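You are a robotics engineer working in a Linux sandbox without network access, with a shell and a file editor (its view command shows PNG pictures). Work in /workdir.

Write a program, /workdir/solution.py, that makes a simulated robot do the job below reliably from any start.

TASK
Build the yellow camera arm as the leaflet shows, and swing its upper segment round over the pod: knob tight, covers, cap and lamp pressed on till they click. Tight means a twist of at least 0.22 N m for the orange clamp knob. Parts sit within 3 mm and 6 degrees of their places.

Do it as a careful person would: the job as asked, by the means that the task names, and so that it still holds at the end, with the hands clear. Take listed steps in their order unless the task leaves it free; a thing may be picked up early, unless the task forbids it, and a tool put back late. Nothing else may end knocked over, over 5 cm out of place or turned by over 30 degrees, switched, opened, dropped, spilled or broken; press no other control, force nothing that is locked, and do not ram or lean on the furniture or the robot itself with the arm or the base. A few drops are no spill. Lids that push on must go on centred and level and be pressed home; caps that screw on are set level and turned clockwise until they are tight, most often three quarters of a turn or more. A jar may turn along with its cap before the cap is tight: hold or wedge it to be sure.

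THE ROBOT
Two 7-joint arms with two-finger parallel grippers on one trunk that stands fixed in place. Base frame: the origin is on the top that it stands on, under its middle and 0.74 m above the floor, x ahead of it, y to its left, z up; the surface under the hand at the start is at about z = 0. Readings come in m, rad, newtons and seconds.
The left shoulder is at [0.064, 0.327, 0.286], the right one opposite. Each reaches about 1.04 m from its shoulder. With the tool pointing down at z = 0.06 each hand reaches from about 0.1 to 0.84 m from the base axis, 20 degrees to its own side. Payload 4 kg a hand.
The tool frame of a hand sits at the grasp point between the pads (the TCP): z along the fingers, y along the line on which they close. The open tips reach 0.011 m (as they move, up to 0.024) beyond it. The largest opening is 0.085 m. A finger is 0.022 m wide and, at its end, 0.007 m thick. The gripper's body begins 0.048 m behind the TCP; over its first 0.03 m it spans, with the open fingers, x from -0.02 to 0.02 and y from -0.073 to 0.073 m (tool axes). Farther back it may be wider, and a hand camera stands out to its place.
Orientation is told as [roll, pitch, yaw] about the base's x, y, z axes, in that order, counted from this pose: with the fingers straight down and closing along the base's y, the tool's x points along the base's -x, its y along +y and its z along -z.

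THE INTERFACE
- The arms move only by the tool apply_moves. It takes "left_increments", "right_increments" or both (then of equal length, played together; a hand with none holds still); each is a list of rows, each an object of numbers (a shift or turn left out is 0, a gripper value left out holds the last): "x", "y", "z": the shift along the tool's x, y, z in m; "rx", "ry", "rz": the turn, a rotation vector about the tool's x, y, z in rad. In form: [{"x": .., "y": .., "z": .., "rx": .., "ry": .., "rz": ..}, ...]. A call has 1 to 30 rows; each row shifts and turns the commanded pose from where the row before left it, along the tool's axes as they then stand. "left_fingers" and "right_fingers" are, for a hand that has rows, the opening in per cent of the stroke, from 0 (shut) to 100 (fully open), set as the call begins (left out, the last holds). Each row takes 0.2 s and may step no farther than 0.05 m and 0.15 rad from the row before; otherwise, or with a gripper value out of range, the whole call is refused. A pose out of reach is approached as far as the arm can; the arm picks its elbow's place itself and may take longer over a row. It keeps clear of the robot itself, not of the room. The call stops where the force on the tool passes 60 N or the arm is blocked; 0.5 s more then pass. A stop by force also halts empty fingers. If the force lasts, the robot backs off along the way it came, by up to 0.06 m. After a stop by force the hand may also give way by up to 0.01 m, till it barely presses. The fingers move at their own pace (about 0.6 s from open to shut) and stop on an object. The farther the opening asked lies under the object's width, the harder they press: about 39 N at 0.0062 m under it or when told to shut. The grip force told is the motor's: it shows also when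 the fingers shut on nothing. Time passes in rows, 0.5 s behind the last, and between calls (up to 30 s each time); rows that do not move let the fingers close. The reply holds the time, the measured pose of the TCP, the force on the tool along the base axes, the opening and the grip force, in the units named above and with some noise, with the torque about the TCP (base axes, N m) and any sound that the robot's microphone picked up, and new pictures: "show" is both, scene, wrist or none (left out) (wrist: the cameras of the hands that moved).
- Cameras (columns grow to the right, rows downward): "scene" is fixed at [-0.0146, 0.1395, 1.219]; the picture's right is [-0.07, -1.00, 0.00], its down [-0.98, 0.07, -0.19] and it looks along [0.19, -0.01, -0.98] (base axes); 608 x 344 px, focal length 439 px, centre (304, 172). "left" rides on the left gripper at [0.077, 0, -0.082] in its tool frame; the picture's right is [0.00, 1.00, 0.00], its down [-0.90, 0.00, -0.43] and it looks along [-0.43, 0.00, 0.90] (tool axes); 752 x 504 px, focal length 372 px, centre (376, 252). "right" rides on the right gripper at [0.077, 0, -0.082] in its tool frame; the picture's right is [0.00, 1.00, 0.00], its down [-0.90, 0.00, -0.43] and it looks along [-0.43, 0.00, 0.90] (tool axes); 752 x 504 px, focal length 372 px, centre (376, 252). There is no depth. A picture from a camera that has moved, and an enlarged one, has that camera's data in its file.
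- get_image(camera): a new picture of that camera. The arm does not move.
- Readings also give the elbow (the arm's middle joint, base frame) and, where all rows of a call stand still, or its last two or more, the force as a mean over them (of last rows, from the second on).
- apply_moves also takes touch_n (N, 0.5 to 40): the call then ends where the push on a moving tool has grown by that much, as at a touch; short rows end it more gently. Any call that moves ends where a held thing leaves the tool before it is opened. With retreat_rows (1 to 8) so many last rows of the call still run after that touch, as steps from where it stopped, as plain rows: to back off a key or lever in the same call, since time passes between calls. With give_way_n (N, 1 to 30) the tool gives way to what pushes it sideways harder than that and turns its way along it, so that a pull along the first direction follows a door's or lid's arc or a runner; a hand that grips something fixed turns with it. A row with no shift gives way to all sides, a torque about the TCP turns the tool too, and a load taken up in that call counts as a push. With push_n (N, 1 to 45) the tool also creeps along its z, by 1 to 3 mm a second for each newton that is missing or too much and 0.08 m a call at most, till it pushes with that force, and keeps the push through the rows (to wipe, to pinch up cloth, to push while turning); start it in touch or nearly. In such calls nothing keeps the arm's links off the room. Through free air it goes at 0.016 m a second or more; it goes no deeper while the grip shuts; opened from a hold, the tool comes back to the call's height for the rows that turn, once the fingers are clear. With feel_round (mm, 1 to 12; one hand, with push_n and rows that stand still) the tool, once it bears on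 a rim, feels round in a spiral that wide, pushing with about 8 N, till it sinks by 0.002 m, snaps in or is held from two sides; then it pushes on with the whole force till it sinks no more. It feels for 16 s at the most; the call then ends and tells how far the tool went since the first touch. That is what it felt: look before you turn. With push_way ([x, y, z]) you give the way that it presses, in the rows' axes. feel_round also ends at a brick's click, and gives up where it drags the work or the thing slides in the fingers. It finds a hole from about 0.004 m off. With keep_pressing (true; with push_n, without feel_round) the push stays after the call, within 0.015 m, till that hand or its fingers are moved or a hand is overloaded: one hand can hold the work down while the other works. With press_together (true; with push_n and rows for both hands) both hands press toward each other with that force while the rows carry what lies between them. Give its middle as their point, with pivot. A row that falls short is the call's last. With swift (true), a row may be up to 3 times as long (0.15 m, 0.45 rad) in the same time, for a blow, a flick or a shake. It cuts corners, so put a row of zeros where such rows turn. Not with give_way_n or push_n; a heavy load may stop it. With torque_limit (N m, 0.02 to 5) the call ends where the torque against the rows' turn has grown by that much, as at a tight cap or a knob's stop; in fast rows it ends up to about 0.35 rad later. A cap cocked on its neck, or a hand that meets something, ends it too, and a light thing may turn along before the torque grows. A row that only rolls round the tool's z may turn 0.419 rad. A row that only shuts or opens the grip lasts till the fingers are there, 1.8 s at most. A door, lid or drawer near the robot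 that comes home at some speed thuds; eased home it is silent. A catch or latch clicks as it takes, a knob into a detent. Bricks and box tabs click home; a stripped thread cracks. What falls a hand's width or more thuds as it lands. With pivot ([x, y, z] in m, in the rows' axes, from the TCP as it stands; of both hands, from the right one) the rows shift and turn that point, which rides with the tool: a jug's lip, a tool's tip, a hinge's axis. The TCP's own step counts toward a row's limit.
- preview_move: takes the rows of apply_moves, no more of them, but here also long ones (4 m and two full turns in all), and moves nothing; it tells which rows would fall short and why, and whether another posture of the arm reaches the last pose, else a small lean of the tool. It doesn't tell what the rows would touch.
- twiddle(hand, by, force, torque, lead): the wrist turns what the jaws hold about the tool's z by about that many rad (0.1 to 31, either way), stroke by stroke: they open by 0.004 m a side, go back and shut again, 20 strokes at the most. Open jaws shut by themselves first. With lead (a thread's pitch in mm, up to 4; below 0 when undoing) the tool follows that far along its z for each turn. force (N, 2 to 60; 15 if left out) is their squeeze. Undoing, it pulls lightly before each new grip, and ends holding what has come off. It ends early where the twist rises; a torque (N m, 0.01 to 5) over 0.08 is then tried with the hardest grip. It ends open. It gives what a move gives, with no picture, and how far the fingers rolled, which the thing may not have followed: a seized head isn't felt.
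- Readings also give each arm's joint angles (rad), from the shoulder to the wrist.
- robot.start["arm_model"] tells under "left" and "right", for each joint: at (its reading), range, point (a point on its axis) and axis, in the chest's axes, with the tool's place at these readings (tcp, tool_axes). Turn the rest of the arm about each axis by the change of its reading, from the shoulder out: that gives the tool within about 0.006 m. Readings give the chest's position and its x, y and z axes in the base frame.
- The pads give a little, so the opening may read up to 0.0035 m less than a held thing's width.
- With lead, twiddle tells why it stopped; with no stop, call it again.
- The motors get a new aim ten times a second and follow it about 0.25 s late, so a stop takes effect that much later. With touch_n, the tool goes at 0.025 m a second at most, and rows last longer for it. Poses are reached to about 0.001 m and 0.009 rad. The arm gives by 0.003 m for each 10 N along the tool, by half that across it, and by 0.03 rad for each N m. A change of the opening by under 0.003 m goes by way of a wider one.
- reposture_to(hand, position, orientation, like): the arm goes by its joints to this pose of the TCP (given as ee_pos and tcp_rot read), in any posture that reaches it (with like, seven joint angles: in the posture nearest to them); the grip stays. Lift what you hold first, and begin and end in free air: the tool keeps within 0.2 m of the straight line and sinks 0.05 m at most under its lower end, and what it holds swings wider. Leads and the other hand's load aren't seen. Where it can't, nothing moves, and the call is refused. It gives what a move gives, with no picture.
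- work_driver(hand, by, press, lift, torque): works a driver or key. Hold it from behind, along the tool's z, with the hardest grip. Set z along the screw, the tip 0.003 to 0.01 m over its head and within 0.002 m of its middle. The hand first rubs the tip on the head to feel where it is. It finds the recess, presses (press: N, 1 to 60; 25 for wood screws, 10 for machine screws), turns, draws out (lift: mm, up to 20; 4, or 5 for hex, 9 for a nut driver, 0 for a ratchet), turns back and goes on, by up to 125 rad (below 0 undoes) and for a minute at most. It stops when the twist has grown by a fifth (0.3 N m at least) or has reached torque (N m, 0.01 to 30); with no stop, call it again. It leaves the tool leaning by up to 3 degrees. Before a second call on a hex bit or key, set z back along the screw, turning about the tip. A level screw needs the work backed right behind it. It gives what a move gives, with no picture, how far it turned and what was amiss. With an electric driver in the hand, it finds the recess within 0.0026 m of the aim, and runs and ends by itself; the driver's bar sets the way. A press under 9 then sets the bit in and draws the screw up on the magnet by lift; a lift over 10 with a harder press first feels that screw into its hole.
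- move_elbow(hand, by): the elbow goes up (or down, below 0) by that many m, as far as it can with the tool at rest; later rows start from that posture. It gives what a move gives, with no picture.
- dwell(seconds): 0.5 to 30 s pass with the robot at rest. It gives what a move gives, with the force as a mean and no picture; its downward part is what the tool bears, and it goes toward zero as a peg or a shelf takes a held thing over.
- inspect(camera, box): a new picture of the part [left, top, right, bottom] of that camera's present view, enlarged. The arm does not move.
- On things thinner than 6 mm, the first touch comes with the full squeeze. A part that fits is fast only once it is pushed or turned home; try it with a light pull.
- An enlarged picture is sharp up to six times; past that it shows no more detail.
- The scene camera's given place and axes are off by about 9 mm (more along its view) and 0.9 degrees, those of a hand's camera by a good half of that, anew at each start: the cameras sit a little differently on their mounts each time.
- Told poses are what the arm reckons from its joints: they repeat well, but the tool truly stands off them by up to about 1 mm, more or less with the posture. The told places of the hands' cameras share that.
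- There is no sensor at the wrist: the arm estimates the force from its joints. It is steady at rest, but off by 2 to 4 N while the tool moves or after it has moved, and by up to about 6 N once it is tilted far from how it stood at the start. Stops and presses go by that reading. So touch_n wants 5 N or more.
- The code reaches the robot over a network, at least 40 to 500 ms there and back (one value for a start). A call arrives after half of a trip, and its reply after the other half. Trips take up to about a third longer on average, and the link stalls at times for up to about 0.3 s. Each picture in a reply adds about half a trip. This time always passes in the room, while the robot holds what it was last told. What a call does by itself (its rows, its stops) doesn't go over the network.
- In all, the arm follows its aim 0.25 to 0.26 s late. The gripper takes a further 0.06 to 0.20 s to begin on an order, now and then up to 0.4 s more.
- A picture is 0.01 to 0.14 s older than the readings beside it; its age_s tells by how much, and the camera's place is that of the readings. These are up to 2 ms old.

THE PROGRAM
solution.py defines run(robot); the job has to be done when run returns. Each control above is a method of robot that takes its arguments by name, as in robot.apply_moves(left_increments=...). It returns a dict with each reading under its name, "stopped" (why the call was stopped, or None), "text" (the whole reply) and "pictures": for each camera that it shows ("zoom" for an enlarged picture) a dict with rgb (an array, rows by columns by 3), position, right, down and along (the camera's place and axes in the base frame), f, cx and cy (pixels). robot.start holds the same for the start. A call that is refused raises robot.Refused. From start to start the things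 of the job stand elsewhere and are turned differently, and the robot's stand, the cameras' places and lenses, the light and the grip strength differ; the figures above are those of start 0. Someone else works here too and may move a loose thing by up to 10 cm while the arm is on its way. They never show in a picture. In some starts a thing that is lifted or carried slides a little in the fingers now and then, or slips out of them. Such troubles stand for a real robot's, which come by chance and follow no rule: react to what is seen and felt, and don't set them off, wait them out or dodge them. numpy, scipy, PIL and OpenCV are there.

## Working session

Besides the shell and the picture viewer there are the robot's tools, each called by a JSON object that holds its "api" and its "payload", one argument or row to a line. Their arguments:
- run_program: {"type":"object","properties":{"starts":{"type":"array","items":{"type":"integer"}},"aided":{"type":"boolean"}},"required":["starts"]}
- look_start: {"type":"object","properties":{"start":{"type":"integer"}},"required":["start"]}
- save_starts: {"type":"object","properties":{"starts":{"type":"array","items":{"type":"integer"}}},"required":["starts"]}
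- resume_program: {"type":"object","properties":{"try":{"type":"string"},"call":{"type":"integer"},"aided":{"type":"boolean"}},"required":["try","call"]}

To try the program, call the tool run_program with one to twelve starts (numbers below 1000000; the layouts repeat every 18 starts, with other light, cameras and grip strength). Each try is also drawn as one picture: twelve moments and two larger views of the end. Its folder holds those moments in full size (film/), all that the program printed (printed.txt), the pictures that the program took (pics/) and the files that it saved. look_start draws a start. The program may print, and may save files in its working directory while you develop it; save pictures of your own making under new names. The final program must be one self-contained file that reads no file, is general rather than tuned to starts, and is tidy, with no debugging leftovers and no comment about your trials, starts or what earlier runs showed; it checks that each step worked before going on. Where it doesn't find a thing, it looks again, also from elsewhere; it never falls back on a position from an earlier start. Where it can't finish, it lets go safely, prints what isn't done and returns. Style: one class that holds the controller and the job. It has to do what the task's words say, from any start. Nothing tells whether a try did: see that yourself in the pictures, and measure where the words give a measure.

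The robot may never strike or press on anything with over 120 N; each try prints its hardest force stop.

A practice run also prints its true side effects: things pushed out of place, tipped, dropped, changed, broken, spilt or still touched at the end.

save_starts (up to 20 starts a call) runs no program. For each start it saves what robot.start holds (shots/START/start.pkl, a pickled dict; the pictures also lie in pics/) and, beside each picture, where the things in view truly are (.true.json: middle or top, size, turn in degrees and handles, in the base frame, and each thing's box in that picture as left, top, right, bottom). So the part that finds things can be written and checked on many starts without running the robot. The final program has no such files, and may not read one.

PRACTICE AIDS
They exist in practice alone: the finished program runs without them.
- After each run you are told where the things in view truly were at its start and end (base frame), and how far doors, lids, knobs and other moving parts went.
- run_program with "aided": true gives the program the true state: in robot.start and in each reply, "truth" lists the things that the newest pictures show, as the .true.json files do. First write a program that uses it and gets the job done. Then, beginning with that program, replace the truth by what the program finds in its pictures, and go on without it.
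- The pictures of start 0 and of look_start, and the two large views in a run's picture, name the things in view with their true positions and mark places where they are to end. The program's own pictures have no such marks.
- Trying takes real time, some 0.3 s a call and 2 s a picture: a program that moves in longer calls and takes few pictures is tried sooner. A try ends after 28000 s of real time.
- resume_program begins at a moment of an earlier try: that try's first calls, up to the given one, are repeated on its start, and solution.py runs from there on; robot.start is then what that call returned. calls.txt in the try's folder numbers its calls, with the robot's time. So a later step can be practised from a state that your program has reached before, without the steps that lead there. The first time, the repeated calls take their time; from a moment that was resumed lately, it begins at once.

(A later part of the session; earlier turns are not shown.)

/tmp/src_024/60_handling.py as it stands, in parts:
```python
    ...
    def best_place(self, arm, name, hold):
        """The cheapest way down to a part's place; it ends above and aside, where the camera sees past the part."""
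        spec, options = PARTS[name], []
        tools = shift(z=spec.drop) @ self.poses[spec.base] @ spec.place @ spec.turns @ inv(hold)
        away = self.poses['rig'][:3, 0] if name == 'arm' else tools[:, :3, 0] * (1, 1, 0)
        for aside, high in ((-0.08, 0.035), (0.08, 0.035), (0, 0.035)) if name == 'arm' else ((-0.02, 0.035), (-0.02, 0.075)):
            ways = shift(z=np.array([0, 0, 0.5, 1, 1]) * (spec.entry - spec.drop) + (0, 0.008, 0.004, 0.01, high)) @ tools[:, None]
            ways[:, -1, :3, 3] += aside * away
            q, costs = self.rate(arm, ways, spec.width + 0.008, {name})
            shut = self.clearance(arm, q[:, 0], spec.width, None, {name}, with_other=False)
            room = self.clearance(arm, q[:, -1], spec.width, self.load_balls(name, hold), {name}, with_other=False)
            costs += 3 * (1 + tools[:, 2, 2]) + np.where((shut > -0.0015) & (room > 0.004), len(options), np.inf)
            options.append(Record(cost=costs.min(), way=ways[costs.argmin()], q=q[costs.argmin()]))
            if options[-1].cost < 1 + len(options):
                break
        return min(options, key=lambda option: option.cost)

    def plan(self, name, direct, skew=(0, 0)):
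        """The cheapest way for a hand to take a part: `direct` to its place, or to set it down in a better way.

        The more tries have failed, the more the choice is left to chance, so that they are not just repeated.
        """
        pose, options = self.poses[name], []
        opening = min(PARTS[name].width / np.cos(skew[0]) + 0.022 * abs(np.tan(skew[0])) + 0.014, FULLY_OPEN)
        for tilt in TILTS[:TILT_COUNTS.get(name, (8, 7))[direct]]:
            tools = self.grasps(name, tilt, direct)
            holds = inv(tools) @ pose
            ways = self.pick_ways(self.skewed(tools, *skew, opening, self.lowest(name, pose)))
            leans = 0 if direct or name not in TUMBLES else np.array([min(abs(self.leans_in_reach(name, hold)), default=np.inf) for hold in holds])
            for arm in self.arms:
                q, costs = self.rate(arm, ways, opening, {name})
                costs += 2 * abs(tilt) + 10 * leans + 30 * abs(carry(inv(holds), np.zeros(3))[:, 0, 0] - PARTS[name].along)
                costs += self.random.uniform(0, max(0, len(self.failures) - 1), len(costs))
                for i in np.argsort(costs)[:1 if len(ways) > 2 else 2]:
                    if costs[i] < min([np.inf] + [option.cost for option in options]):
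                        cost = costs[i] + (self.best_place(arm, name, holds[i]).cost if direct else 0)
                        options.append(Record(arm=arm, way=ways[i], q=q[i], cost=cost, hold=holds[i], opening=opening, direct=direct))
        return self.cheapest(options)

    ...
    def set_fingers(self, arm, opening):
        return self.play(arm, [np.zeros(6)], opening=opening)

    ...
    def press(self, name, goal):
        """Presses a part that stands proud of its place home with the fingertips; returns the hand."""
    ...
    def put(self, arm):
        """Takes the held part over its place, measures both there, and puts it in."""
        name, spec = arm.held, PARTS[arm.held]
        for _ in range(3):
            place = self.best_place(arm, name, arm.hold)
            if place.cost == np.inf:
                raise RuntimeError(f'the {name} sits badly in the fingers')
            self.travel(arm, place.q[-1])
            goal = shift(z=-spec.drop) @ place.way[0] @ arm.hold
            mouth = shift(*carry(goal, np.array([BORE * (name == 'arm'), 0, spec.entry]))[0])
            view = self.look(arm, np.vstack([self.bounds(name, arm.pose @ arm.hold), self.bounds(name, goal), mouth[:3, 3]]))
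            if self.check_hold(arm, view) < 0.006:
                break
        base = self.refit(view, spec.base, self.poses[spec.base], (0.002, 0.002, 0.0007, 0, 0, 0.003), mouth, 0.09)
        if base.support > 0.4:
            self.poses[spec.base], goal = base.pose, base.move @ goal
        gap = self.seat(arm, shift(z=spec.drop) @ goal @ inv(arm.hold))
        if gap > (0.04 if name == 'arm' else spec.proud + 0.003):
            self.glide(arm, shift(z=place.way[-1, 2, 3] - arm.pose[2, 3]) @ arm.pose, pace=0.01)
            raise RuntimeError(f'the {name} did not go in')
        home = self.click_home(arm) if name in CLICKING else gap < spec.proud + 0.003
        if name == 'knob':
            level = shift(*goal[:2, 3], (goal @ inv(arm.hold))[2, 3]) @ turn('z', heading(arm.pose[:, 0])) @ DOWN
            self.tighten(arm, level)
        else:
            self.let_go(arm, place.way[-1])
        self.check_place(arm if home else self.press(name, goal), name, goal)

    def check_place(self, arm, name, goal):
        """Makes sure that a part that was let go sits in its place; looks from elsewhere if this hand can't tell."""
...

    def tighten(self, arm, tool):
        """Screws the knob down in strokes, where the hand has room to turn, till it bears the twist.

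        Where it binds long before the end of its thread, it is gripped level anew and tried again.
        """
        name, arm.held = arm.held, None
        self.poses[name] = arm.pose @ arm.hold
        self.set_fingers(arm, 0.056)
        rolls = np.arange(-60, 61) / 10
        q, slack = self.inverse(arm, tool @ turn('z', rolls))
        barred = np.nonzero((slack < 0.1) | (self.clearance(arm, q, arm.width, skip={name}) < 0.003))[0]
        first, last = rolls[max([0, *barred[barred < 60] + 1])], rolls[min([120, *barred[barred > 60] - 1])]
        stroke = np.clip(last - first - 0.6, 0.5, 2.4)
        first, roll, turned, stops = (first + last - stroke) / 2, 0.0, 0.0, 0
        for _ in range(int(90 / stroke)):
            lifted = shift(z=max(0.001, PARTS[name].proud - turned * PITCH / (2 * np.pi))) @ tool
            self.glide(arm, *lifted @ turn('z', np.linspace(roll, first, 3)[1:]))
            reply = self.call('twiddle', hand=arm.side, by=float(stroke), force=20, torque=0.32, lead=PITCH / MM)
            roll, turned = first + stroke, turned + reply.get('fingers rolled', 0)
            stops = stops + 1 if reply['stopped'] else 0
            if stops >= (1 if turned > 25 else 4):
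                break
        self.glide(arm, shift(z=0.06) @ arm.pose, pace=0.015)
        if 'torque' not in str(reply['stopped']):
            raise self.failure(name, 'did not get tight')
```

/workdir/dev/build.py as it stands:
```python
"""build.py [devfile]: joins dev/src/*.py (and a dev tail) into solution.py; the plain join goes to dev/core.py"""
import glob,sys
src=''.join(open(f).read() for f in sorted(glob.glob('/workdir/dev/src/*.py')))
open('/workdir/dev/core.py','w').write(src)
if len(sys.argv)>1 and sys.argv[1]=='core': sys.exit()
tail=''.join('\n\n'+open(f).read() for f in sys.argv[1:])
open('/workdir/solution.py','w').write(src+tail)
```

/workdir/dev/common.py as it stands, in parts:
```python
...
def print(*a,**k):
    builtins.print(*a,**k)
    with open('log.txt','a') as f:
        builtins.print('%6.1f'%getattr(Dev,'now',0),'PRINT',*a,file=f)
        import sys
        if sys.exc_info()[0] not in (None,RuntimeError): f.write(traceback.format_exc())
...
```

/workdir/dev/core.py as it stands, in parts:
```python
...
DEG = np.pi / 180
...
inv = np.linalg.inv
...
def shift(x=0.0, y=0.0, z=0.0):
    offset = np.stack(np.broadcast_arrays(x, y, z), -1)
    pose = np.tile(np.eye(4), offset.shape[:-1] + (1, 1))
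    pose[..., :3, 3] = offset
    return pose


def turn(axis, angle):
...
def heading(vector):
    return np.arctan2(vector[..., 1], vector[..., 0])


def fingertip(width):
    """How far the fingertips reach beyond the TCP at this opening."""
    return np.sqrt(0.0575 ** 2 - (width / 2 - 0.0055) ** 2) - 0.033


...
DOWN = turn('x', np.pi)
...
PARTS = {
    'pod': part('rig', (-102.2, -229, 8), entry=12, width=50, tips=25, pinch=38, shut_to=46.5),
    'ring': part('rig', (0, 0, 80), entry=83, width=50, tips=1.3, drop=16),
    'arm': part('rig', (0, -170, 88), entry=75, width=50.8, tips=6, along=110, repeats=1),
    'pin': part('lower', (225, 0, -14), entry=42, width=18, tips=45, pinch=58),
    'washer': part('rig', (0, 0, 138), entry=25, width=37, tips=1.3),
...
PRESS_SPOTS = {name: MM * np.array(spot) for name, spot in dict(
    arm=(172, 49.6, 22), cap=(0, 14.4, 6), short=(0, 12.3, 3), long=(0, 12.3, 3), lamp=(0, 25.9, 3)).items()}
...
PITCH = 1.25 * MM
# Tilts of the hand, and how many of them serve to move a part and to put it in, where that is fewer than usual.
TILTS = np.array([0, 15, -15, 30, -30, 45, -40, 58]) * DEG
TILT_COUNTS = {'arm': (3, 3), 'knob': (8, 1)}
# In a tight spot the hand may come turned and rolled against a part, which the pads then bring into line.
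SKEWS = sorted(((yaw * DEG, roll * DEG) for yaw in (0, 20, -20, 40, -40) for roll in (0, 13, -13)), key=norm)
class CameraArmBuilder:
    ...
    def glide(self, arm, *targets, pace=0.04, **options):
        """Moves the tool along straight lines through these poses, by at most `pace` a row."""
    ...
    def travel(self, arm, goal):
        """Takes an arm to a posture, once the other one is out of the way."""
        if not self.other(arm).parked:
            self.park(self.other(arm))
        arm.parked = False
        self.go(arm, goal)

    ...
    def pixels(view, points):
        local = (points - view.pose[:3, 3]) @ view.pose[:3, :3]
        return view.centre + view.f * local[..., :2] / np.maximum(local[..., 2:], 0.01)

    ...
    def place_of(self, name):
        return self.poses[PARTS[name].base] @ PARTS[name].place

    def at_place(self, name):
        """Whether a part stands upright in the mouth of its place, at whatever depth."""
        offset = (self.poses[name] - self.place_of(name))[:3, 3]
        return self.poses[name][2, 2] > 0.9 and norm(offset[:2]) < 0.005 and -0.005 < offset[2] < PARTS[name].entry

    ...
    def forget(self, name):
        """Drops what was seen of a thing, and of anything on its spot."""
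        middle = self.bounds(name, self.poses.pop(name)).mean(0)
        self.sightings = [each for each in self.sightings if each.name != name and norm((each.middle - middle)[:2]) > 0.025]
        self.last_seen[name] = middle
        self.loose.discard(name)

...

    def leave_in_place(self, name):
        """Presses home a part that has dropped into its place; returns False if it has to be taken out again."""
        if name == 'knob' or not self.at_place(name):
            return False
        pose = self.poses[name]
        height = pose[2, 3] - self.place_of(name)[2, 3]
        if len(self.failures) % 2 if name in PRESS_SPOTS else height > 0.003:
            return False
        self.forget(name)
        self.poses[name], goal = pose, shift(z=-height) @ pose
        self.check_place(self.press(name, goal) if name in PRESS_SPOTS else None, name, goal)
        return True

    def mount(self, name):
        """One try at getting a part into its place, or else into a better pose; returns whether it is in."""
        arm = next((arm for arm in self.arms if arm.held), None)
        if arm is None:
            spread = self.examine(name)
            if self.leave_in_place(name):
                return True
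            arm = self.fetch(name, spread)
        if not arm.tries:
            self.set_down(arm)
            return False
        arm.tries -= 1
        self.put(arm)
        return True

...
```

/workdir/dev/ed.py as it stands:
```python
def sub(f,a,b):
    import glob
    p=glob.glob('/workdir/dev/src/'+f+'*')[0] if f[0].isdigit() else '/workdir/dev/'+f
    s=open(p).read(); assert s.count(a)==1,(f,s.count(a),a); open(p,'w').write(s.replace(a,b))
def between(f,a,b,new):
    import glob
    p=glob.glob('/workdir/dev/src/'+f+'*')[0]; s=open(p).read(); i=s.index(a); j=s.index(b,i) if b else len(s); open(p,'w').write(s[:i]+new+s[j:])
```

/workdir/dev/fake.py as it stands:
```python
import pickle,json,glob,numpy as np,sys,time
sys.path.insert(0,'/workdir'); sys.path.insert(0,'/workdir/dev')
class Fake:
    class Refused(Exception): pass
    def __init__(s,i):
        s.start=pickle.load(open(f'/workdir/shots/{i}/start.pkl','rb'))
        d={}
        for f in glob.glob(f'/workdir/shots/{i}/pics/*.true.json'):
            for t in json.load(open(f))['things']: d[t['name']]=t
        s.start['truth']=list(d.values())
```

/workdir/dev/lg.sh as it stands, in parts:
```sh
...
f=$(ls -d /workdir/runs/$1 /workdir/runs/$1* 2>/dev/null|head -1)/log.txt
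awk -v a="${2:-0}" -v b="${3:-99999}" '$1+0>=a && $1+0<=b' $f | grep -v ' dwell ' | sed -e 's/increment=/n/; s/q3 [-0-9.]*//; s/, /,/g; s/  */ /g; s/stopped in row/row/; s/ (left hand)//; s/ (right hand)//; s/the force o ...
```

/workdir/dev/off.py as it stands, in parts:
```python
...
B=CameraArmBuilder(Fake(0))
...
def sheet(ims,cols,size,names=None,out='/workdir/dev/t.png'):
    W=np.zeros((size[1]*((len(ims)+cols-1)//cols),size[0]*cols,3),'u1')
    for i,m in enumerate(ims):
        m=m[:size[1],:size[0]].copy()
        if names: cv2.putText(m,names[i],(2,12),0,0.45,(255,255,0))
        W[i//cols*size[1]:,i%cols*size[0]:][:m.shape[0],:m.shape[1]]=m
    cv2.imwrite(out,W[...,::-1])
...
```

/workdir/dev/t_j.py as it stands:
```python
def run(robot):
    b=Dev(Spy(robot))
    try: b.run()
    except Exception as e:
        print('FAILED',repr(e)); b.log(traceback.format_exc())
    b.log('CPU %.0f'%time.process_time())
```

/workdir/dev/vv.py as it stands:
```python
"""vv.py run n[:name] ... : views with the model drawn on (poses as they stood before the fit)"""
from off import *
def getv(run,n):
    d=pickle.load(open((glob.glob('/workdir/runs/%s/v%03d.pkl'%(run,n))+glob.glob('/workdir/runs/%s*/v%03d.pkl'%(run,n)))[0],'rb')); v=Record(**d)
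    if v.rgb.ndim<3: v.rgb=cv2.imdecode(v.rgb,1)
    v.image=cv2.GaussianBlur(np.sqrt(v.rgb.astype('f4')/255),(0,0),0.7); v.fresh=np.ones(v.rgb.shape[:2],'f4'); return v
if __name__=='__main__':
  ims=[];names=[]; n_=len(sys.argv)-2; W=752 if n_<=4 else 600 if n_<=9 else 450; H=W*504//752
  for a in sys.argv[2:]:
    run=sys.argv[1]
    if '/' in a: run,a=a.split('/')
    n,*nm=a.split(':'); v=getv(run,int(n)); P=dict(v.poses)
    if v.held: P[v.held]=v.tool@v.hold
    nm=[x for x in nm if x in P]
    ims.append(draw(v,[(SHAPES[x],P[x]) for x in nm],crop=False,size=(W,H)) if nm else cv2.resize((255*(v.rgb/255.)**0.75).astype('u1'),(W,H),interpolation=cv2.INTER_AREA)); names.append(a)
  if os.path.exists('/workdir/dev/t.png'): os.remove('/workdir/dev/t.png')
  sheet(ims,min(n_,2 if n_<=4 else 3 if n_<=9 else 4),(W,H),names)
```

```bash
cd /workdir; for s in 22 30 33 39 44; do echo "== $s"; grep -n "DROP\|Trouble" runs/024_start$s/log.txt | cut -c1-110 | head -8; n=$(grep -n "DROP arm" runs/024_start$s/log.txt | cut -d: -f1); tail -n +$n runs/024_start$s/log.txt | grep "VIEW\|SEEN" | head -6 | cut -c1-140; done; cat dev/off.py | head -60
```

```text
== 22
83: 150.8 PRINT Trouble: the arm is not where it was seen.
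102: 191.7 PRINT DROP arm above
106: 194.4 PRINT Trouble: the arm slipped out of the fingers.
154: 305.2 PRINT Trouble: the arm is not in sight.
202: 429.0 PRINT Trouble: the arm is not in sight.
250: 554.3 PRINT Trouble: the arm is not in sight.
296: 671.0 PRINT Trouble: the arm is not in sight.
342: 777.3 PRINT Trouble: the arm is not in sight.
 199.5 VIEW 15 left zoom 1.0
 199.5 SEEN wash97 shor96 long95 came94 hold92 pin88@84 lamp87 cap84 slee83 knob73
 206.6 VIEW 16 left zoom 1.0
 206.6 SEEN wash98 shor96 long95 came94 hold92 pin88@84 lamp87 cap84 slee83 knob73
 214.8 VIEW 17 left zoom 1.0
 214.8 SEEN wash98 shor96 long95 came94 hold92 pin88@84 lamp87 cap84 slee83 knob76
== 30
62:  96.0 PRINT Trouble: the ring was missed.
80: 117.9 PRINT DROP ring mid
84: 120.2 PRINT Trouble: the ring slipped out of the fingers.
130: 195.0 PRINT DROP arm mid
134: 197.1 PRINT Trouble: the arm slipped out of the fingers.
181: 303.6 PRINT Trouble: the arm is not in sight.
228: 417.0 PRINT Trouble: the arm is not in sight.
275: 530.2 PRINT Trouble: the arm is not in sight.
 201.5 VIEW 17 left zoom 1.0
 201.5 SEEN shor94 wash93 long93 hold89 came89 lamp86 slee79 cap77 knob75 pin75@84
 206.6 VIEW 18 left zoom 1.0
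 206.6 SEEN shor94 wash93 long93 hold89 came89 lamp86 slee79 cap77 knob75 pin75@84
 218.3 VIEW 19 left zoom 1.0
 218.3 SEEN shor94 wash93 long93 hold89 came89 lamp86 slee79 cap77 knob75 pin75@84
== 33
68: 135.4 PRINT DROP ring mid
72: 138.5 PRINT Trouble: the ring slipped out of the fingers.
121: 236.4 PRINT DROP arm above
125: 239.4 PRINT Trouble: the arm slipped out of the fingers.
172: 361.7 PRINT Trouble: the arm is not in sight.
221: 497.3 PRINT Trouble: the arm is not in sight.
271: 628.0 PRINT Trouble: the arm is not in sight.
322: 761.4 PRINT Trouble: the arm is not in sight.
 244.6 VIEW 17 left zoom 1.0
 244.6 SEEN long93 shor90 wash90 hold83 lamp80 cap77 knob75 slee71 pin63@84 came53@90
 252.1 VIEW 18 left zoom 1.0
 252.1 SEEN long93 shor90 wash90 hold83 lamp80 cap77 knob76 slee71 pin63@84 came53@90
 261.9 VIEW 19 left zoom 1.0
 261.9 SEEN long93 shor90 wash90 hold85 lamp80 cap77 knob76 slee71 pin63@84 came53@90
== 39
35:  69.8 PRINT DROP pod look
39:  72.3 PRINT Trouble: the pod slipped out of the fingers.
105: 187.9 PRINT DROP ring above
109: 190.2 PRINT Trouble: the ring slipped out of the fingers.
136: 226.9 PRINT DROP arm above
140: 229.2 PRINT Trouble: the arm slipped out of the fingers.
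191: 349.0 PRINT Trouble: the arm is not in sight.
242: 470.0 PRINT Trouble: the arm is not in sight.
 233.1 VIEW 18 right zoom 1.0
 233.1 SEEN long92 shor92 wash90 hold88 came84 lamp82 knob76 pin74@84 slee72 cap67
 239.0 VIEW 19 right zoom 1.0
 239.0 SEEN long92 shor92 wash90 hold88 came84 lamp82 knob76 pin74@84 slee72 cap67
 257.1 VIEW 20 left zoom 1.0
 257.1 SEEN long92 shor92 wash90 came89 hold88 lamp82 knob76 pin74@84 slee72 cap67
== 44
42:  88.4 PRINT DROP pod mid
46:  90.8 PRINT Trouble: the pod slipped out of the fingers.
121: 187.5 PRINT DROP ring mid
125: 189.9 PRINT Trouble: the ring slipped out of the fingers.
166: 245.1 PRINT DROP arm mid
170: 248.0 PRINT Trouble: the arm slipped out of the fingers.
217: 349.1 PRINT Trouble: the arm is not in sight.
264: 467.8 PRINT Trouble: the arm is not in sight.
 251.8 VIEW 22 left zoom 1.0
 251.8 SEEN shor96 wash94 long94 hold89 cap86 lamp85 slee82 came78 knob78 pin73@84
 258.1 VIEW 23 left zoom 1.0
 258.1 SEEN shor96 wash94 long94 hold89 cap86 lamp85 slee82 came78 knob78 pin73@84
 265.4 VIEW 24 left zoom 1.0
 265.4 SEEN shor96 wash94 long94 hold94 cap86 lamp85 slee82 came78 knob78 pin73@84
"""offline helpers"""
import os; os.environ['OMP_NUM_THREADS']=os.environ['OPENBLAS_NUM_THREADS']='1'
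import sys,pickle,glob,time,os; sys.path.insert(0,'/workdir/dev')
from fake import Fake
from core import *
import core
np.set_printoptions(precision=2,suppress=True,linewidth=170)
B=CameraArmBuilder(Fake(0))
def load(f,err=np.eye(4),width=0.085):
    p=pickle.load(open(f,'rb')) if isinstance(f,str) else f
    T=shift(*p['position']); T[:3,:3]=np.transpose([p['right'],p['down'],p['along']])
    a=Record(lens_error=err,pose=p.get('tool',T@inv(LENS)@turn('z',0)),width=p.get('width',width))
    if 'tool' not in p: a.pose=T@inv(LENS@turn('z',np.pi/2))
    v=B.view_of(a,p); v.told=T; v.width=a.width; return v
def draw(view,bodies,hiders=(),scale=1,gamma=0.75,crop=True,size=None):
    e=B.visible_edges(view,bodies,hiders,(bodies[0][1][:3,3],9))
    px=B.pixels(view,e[:,:3]); im=(255*(view.rgb/255.)**gamma).astype('u1')
    lo=np.array([0,0]);hi=np.array(im.shape[1::-1])
    if crop and len(px): lo=np.maximum(px.min(0)-12,0).astype(int); hi=np.minimum(px.max(0)+12,hi).astype(int)
    im=im[lo[1]:hi[1],lo[0]:hi[0]]
    if size: scale=min(size[0]/im.shape[1],size[1]/im.shape[0])
    im=cv2.resize(im,None,fx=scale,fy=scale,interpolation=cv2.INTER_CUBIC)
    for u,v in (px-lo+0.5)*scale-0.5: cv2.circle(im,(int(u*16),int(v*16)),12,(255,0,255),-1,cv2.LINE_AA,4)
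    return im
def sheet(ims,cols,size,names=None,out='/workdir/dev/t.png'):
    W=np.zeros((size[1]*((len(ims)+cols-1)//cols),size[0]*cols,3),'u1')
    for i,m in enumerate(ims):
        m=m[:size[1],:size[0]].copy()
        if names: cv2.putText(m,names[i],(2,12),0,0.45,(255,255,0))
        W[i//cols*size[1]:,i%cols*size[0]:][:m.shape[0],:m.shape[1]]=m
    cv2.imwrite(out,W[...,::-1])
def ortho(view,O,ex,ez,xr,zr,res,step,gamma=0.7):
    xs=np.arange(xr[0],xr[1],res); zs=np.arange(zr[1],zr[0],-res)
    P=np.asarray(O)+MM*(xs[None,:,None]*np.asarray(ex)+zs[:,None,None]*np.asarray(ez))
    im=cv2.remap(view.rgb,B.pixels(view,P).astype('f4'),None,cv2.INTER_CUBIC)
    im=(255*(im/255.)**gamma).astype(np.uint8); ov=im.copy()
    for x in np.arange(np.ceil(xr[0]/step)*step,xr[1],step):
        u=int(round((x-xr[0])/res)); cv2.line(ov,(u,0),(u,im.shape[0]),(255,0,0),1); cv2.putText(im,'%d'%round(x),(u+1,10),0,0.35,(255,255,0))
    for z in np.arange(np.ceil(zr[0]/step)*step,zr[1],step):
        v=int(round((zr[1]-z)/res)); cv2.line(ov,(0,v),(im.shape[1],v),(255,0,0),1); cv2.putText(im,'%d'%round(z),(0,v-1),0,0.35,(255,255,0))
    return cv2.addWeighted(im,0.75,ov,0.25,0)
```

```bash
cd /workdir/dev; python3 vv.py 024_start22 024_start22/15 024_start30/17 024_start33/17 024_start39/18 024_start44/22 024_start33/18; n=$(grep -n "DROP ring" ../runs/024_start23/log.txt | cut -d: -f1); tail -n +$n ../runs/024_start23/log.txt | grep "VIEW\|SEEN\|PRINT" | head -8 | cut -c1-140
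```

```text
 569.9 PRINT DROP ring above
 572.3 PRINT Trouble: the ring slipped out of the fingers.
 578.8 VIEW 42 left zoom 1.0
 578.8 SEEN long96 shor95 wash94 hold94 lamp90 came88 cap86 slee85 knob79 pin76@84 arm71
 590.2 VIEW 43 left zoom 1.0
 590.2 SEEN long96 shor95 wash94 hold94 lamp90 came88 cap86 slee85 knob79 pin76@84 arm71
 604.1 VIEW 44 left zoom 1.0
 604.1 SEEN long96 shor95 wash94 hold94 lamp90 came88 cap86 slee85 knob79 pin76@84 arm71
```

View /workdir/dev/t.png

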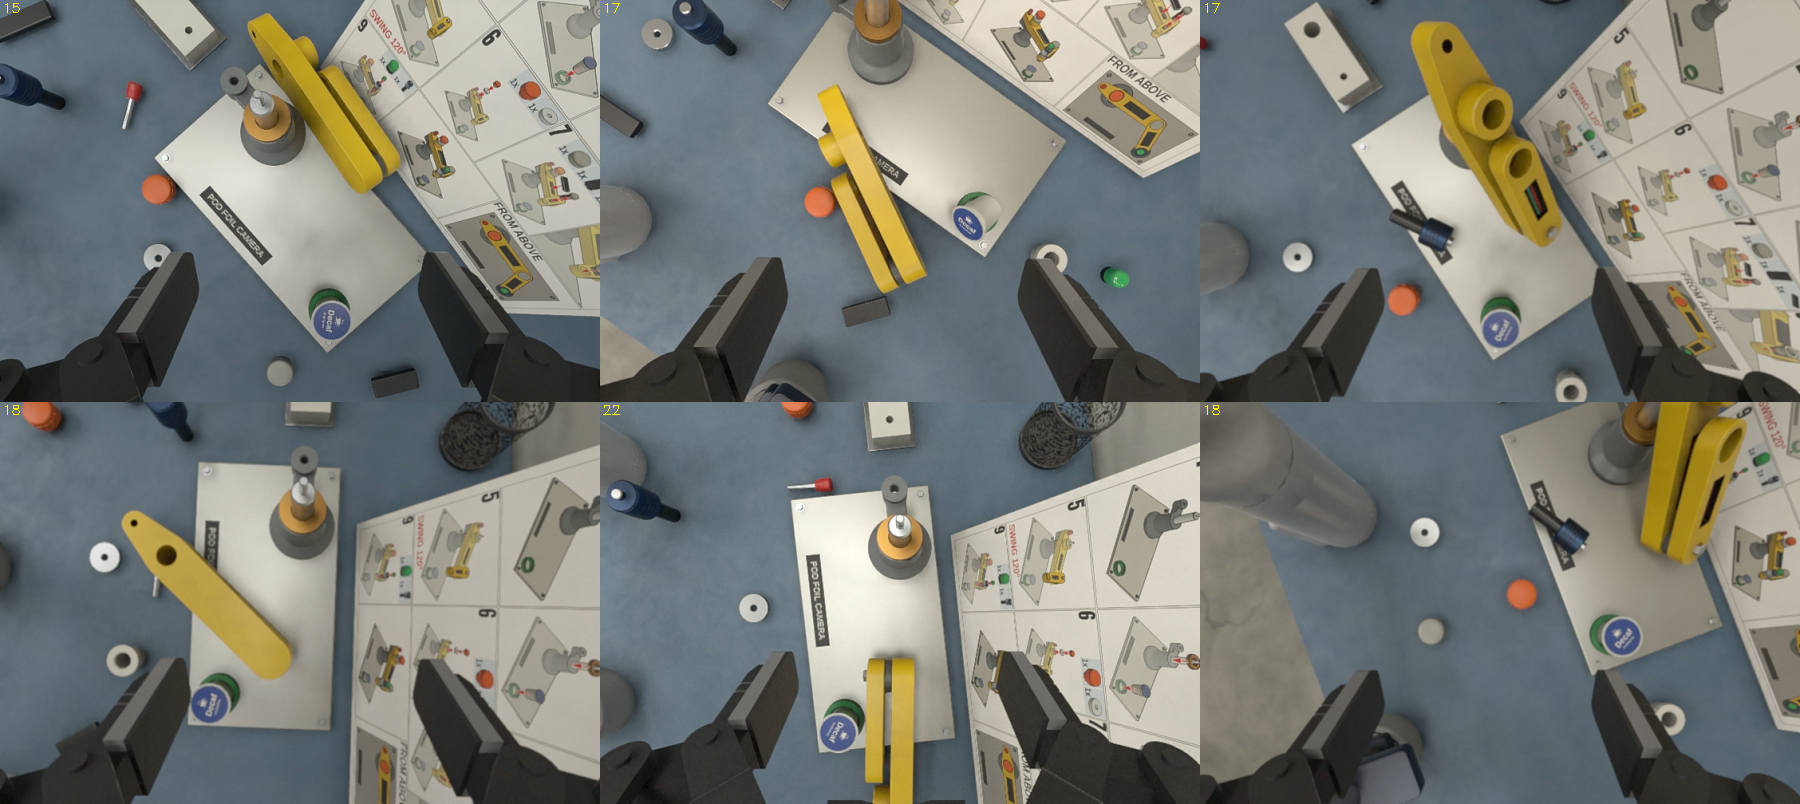

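```bash
cd /workdir/dev; n=$(grep -n "DROP cap" ../runs/024_start27/log.txt | cut -d: -f1); tail -n +$n ../runs/024_start27/log.txt | head -42 | sed -e 's/increment=/n/; s/, /,/g; s/  */ /g' | cut -c1-170
```

```text
 674.5 PRINT DROP cap above
 675.7 LOSE cap
 676.7 #276 apply l n1 fingers=54.12 p [458.8,-108.9,186.7] w45.5 g0 F [-1.0,0.1,0.7] 
 676.7 #276 apply l n1 fingers=77.65 p [458.8,-108.9,186.7] w45.5 g0 F [-1.0,0.1,0.7] 
 676.7 PRINT Trouble: the cap slipped out of the fingers.
 676.7 ===== cap #276
 678.3 #277 apply l n4 p [459.6,-109.7,320.6] w45.5 g0 F [-0.1,1.6,-0.6] 
 679.5 #278 apply l n1 fingers=100.0 p [459.5,-109.7,320.6] w85.1 g0 F [0.0,1.6,-0.2] 
 680.6 VIEW 36 left zoom 1.0
 680.6 SEEN long95 hold92 came89 shor86 lamp82 cap80 slee73
 685.4 #281 apply l n3 p [439.6,-92.0,296.2] w85.1 g0 F [-0.3,0.9,-0.5] 
 686.5 VIEW 37 left zoom 3.4
 686.5 fit cap [0.3,0.4,2.4,0.0,0.0,0.0] sup 0.82 n 116 err [0.6,0.2,0.1] tilt 0
 687.9 #284 apply l n2 p [459.0,-107.5,230.3] w85.1 g0 F [-1.1,1.1,-0.2] 
 689.3 #285 apply l n1 fingers=7.06 p [458.9,-107.4,230.7] w6.7 g0 F [-1.4,0.8,0.1] 
 690.7 #286 apply l n4 p [458.6,-107.9,199.9] w6.7 g0 F [-0.9,0.2,0.9] 
 693.1 #287 apply l n7 touch_n=10.0 p [458.7,-108.1,188.6] w6.7 g0 F [-1.7,2.6,2.2] STOP heard: snap | stopped in row 7 (left hand): the force on the tool changed by as m
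 695.3 #288 apply l n8 push_n=20.0 p [459.0,-108.3,187.6] w6.7 g0 F [-5.6,7.0,20.0] 
 697.5 #289 apply l n8 push_n=35.0 p [458.6,-108.7,187.0] w6.7 g0 F [-8.9,10.9,34.9] 
 698.7 #290 apply l n3 p [458.4,-106.8,207.5] w6.7 g0 F [-0.3,2.2,-0.2] 
 699.9 #291 apply l n1 fingers=54.12 p [458.9,-107.1,207.8] w45.5 g0 F [-0.2,2.7,0.7] 
 701.0 VIEW 38 left zoom 3.0
 701.0 fit cap [0.2,-0.7,2.4,0.0,0.0,0.0] sup 0.85 n 142 err [-0.1,0.2,-1.3] tilt 0
 701.0 ===== short #293
 701.0 PLAN short True [0.0,0.0] lean 0 ('right',0.8,0.0)
 702.5 #294 apply r n1 fingers=47.06 p [-66.9,-705.1,267.7] w40.7 g0 F [0.6,-0.8,-0.7] 
 709.0 #295 apply l n28 p [444.8,165.9,1070.9] w45.5 g0 F [-1.1,-4.3,0.4] 
 715.7 #296 apply r n30 p [728.8,-348.3,164.9] w40.7 g0 F [0.8,-1.2,-0.7] 
 716.7 #297 apply r n2 p [728.7,-346.6,106.1] w40.7 g0 F [-0.4,0.0,-0.1] 
 717.8 VIEW 39 right zoom 3.2
 717.8 fit short [2.3,-0.1,0.0,0.0,0.0,-1.4] sup 0.79 n 211 err [0.1,0.5,-0.5] tilt 0
 719.1 #300 apply r n2 p [731.1,-347.9,50.7] w40.7 g0 F [0.5,-0.4,0.3] 
 720.5 #301 apply r n4 touch_n=8.0 p [730.6,-347.5,30.6] w40.3 g0 F [0.7,-1.0,-0.4] 
 721.7 #302 apply r n1 fingers=0.0 p [730.7,-347.6,31.0] w25.9 g37 F [0.8,-1.0,-0.8] 
 722.9 #303 apply r n3 p [730.5,-347.2,89.8] w25.9 g37 F [1.3,-1.7,-0.9] 
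 726.4 #304 repos r p [437.7,-184.8,211.5] w25.9 g37 F [0.4,-0.7,-1.0] 
 727.5 VIEW 40 right zoom 1.8
 727.5 fit short [-0.8,-0.2,0.6,-0.0,-0.1,-0.0] sup 0.75 n 130 err [-0.3,-0.2,-0.7] tilt 0
 727.5 fit upper [-1.9,0.2,0.4,0.0,0.0,-0.3] sup 0.73 n 247 
 729.1 #307 apply r n4 p [441.4,-165.7,183.7] w25.9 g37 F [-0.1,-1.3,-0.5] 
 731.3 #308 apply r n6 touch_n=10.0 p [441.9,-165.6,173.8] w25.9 g37 F [2.1,-2.2,1.6] STOP heard: snap | stopped in row 6 (right hand): the force on the tool changed by a
 731.3 SEAT short 1.2 [0.3,-0.6,1.2] tilt 0
```

```bash
cd /workdir/dev; cat > c1.py <<'E'
from vv import *
ims=[]
for run,n,c in (('024_start23',42,None),('024_start23',43,None),('024_start23',44,None)):
    v=getv(run,n); p=B.pixels(v,(v.poses['rig']@shift(z=0.13))[:3,3]).astype(int)
    x,y=np.clip(p,(90,70),(752-90,504-70)); ims.append(cv2.resize(v.rgb[y-70:y+70,x-90:x+90],None,fx=3,fy=3,interpolation=cv2.INTER_CUBIC)); print(v.truth.get('ring'))
sheet(ims,3,(540,420))
E
python3 c1.py | cut -c1-300
```

```text
{'name': 'bronze thrust ring', 'centre': [0.2, 0.324, 0.135], 'size': [0.05, 0.05, 0.008], 'yaw': 156.0, 'tilt': 36, 'foot_top_z': [0.111, 0.159]}
{'name': 'bronze thrust ring', 'centre': [0.2, 0.324, 0.135], 'size': [0.05, 0.05, 0.008], 'yaw': 156.0, 'tilt': 36, 'foot_top_z': [0.111, 0.159]}
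{'name': 'bronze thrust ring', 'centre': [0.2, 0.324, 0.135], 'size': [0.05, 0.05, 0.008], 'yaw': 156.0, 'tilt': 36, 'foot_top_z': [0.111, 0.159]}
```

View /workdir/dev/t.png

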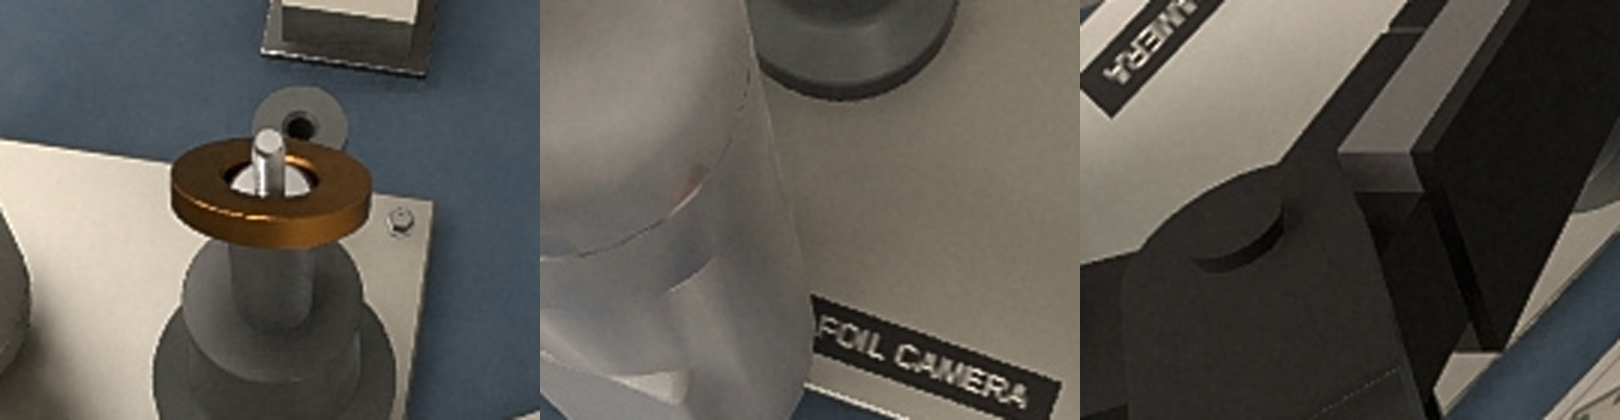

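```bash
cd /workdir/dev; cat ed.py; cat > e1.py <<'E'
from ed import *
sub('20','''# Tilts of the hand, and how many of them serve to move a part and to put it in, where that is fewer than usual.
TILTS = np.array([0, 15, -15, 30, -30, 45, -40, 58]) * DEG
TILT_COUNTS = {'arm': (3, 3), 'knob': (8, 1)}
''','''# Tilts of the hand: the last serves only to turn a part over, and the heavy yellow arm takes only the first three.
TILTS = np.array([0, 15, -15, 30, -30, 45, -40, 58]) * DEG
''')
sub('60','''TILTS[:TILT_COUNTS.get(name, (8, 7))[direct]]''','''TILTS[:3 if name == 'arm' else 8 - direct]''')
sub('60','''            costs += 3 * (1 + tools[:, 2, 2]) + np.where((shut > -0.0015) & (room > 0.004), len(options), np.inf)
''','''            usable = (shut > -0.0015) & (room > 0.004) & (name != 'knob' or tools[0, 2, 2] < -0.98)
            costs += 3 * (1 + tools[:, 2, 2]) + np.where(usable, len(options), np.inf)
''')
sub('60','''        if name == 'knob':
            level = shift(*goal[:2, 3], (goal @ inv(arm.hold))[2, 3]) @ turn('z', heading(arm.pose[:, 0])) @ DOWN
            self.tighten(arm, level)
        else:
''','''        if name == 'knob':
            self.poses[name], arm.held = arm.pose @ arm.hold, None
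            self.tighten(arm, goal, spec.proud)
        else:
''')
between('60','    def tighten(self, arm, tool):','        rolls = np.arange(-60','''    def tighten(self, arm, goal, height):
        """Screws the knob down from this height in strokes, where the hand has room to turn, till it bears the twist.

        Where it binds long before the end of its thread, it is gripped level anew and tried again.
        """
        name = 'knob'
        tool = shift(*goal[:3, 3]) @ shift(z=PARTS[name].tips + fingertip(PARTS[name].width)) @ turn('z', heading(arm.pose[:, 0])) @ DOWN
        self.set_fingers(arm, 0.056)
''')
sub('60',"max(0.001, PARTS[name].proud - turned","max(0.001, height - turned")
sub('60','''        self.glide(arm, shift(z=0.06) @ arm.pose, pace=0.015)
        if 'torque' not in''','''        self.set_fingers(arm, 0.056)
        self.glide(arm, shift(z=0.06) @ arm.pose, pace=0.015)
        if 'torque' not in''')
between('70','    def leave_in_place(self, name):','    def mount(self, name):','''    def leave_in_place(self, name):
        """Presses or screws home a part that has dropped into its place; returns False if it has to come out again."""
        if not self.at_place(name):
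            return False
        pose, arm = self.poses[name], None
        height = pose[2, 3] - self.place_of(name)[2, 3]
        goal = shift(z=-height) @ pose
        if name == 'knob' and (plan := self.plan(name, True)):
            arm = plan.arm
            self.set_fingers(arm, 0.056)
            self.travel(arm, plan.q[3])
            self.glide(arm, plan.way[0], pace=0.01)
            self.tighten(arm, goal, height)
        elif name in PRESS_SPOTS and len(self.failures) % 2 == 0:
            arm = self.press(name, goal)
        elif name in (*PRESS_SPOTS, 'knob') or height > 0.003:
            return False
        self.forget(name)
        self.check_place(arm, name, goal)
        return True

''')
E
python3 e1.py; sed -n '/def tighten/,$p' src/60_handling.py | head -14
```

```text
def sub(f,a,b):
    import glob
    p=glob.glob('/workdir/dev/src/'+f+'*')[0] if f[0].isdigit() else '/workdir/dev/'+f
    s=open(p).read(); assert s.count(a)==1,(f,s.count(a),a); open(p,'w').write(s.replace(a,b))
def between(f,a,b,new):
    import glob
    p=glob.glob('/workdir/dev/src/'+f+'*')[0]; s=open(p).read(); i=s.index(a); j=s.index(b,i) if b else len(s); open(p,'w').write(s[:i]+new+s[j:])
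    def tighten(self, arm, goal, height):
        """Screws the knob down from this height in strokes, where the hand has room to turn, till it bears the twist.

        Where it binds long before the end of its thread, it is gripped level anew and tried again.
        """
        name = 'knob'
        tool = shift(*goal[:3, 3]) @ shift(z=PARTS[name].tips + fingertip(PARTS[name].width)) @ turn('z', heading(arm.pose[:, 0])) @ DOWN
        self.set_fingers(arm, 0.056)
        rolls = np.arange(-60, 61) / 10
        q, slack = self.inverse(arm, tool @ turn('z', rolls))
        barred = np.nonzero((slack < 0.1) | (self.clearance(arm, q, arm.width, skip={name}) < 0.003))[0]
        first, last = rolls[max([0, *barred[barred < 60] + 1])], rolls[min([120, *barred[barred > 60] - 1])]
        stroke = np.clip(last - first - 0.6, 0.5, 2.4)
        first, roll, turned, stops = (first + last - stroke) / 2, 0.0, 0.0, 0
```

```bash
cd /workdir/dev; python3 build.py core; python3 build.py common.py t_j.py; python3 -c "import ast;ast.parse(open('/workdir/solution.py').read())"; cat sims.sh; TO=300 ./sims.sh "0" "5" | tail -4
```

```text
#!/bin/bash
cd /workdir/dev; python3 build.py core; rm -f /tmp/fail_* /tmp/end_*
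(timeout ${TO:-270} python3 sim.py $1 > /tmp/s0.txt 2>&1 & timeout ${TO:-270} python3 sim.py $2 > /tmp/s1.txt 2>&1; wait); cat /tmp/s0.txt /tmp/s1.txt | sed -e 's/[0-9]* [0-9]* ok; //g' | cut -c1-250; echo; grep -oh ' ok' /tmp/s0.txt /tmp/s1.txt | wc -l
5 5 ok 1200s {'arm: there is no spot to set the arm down.': 5} []

24
```

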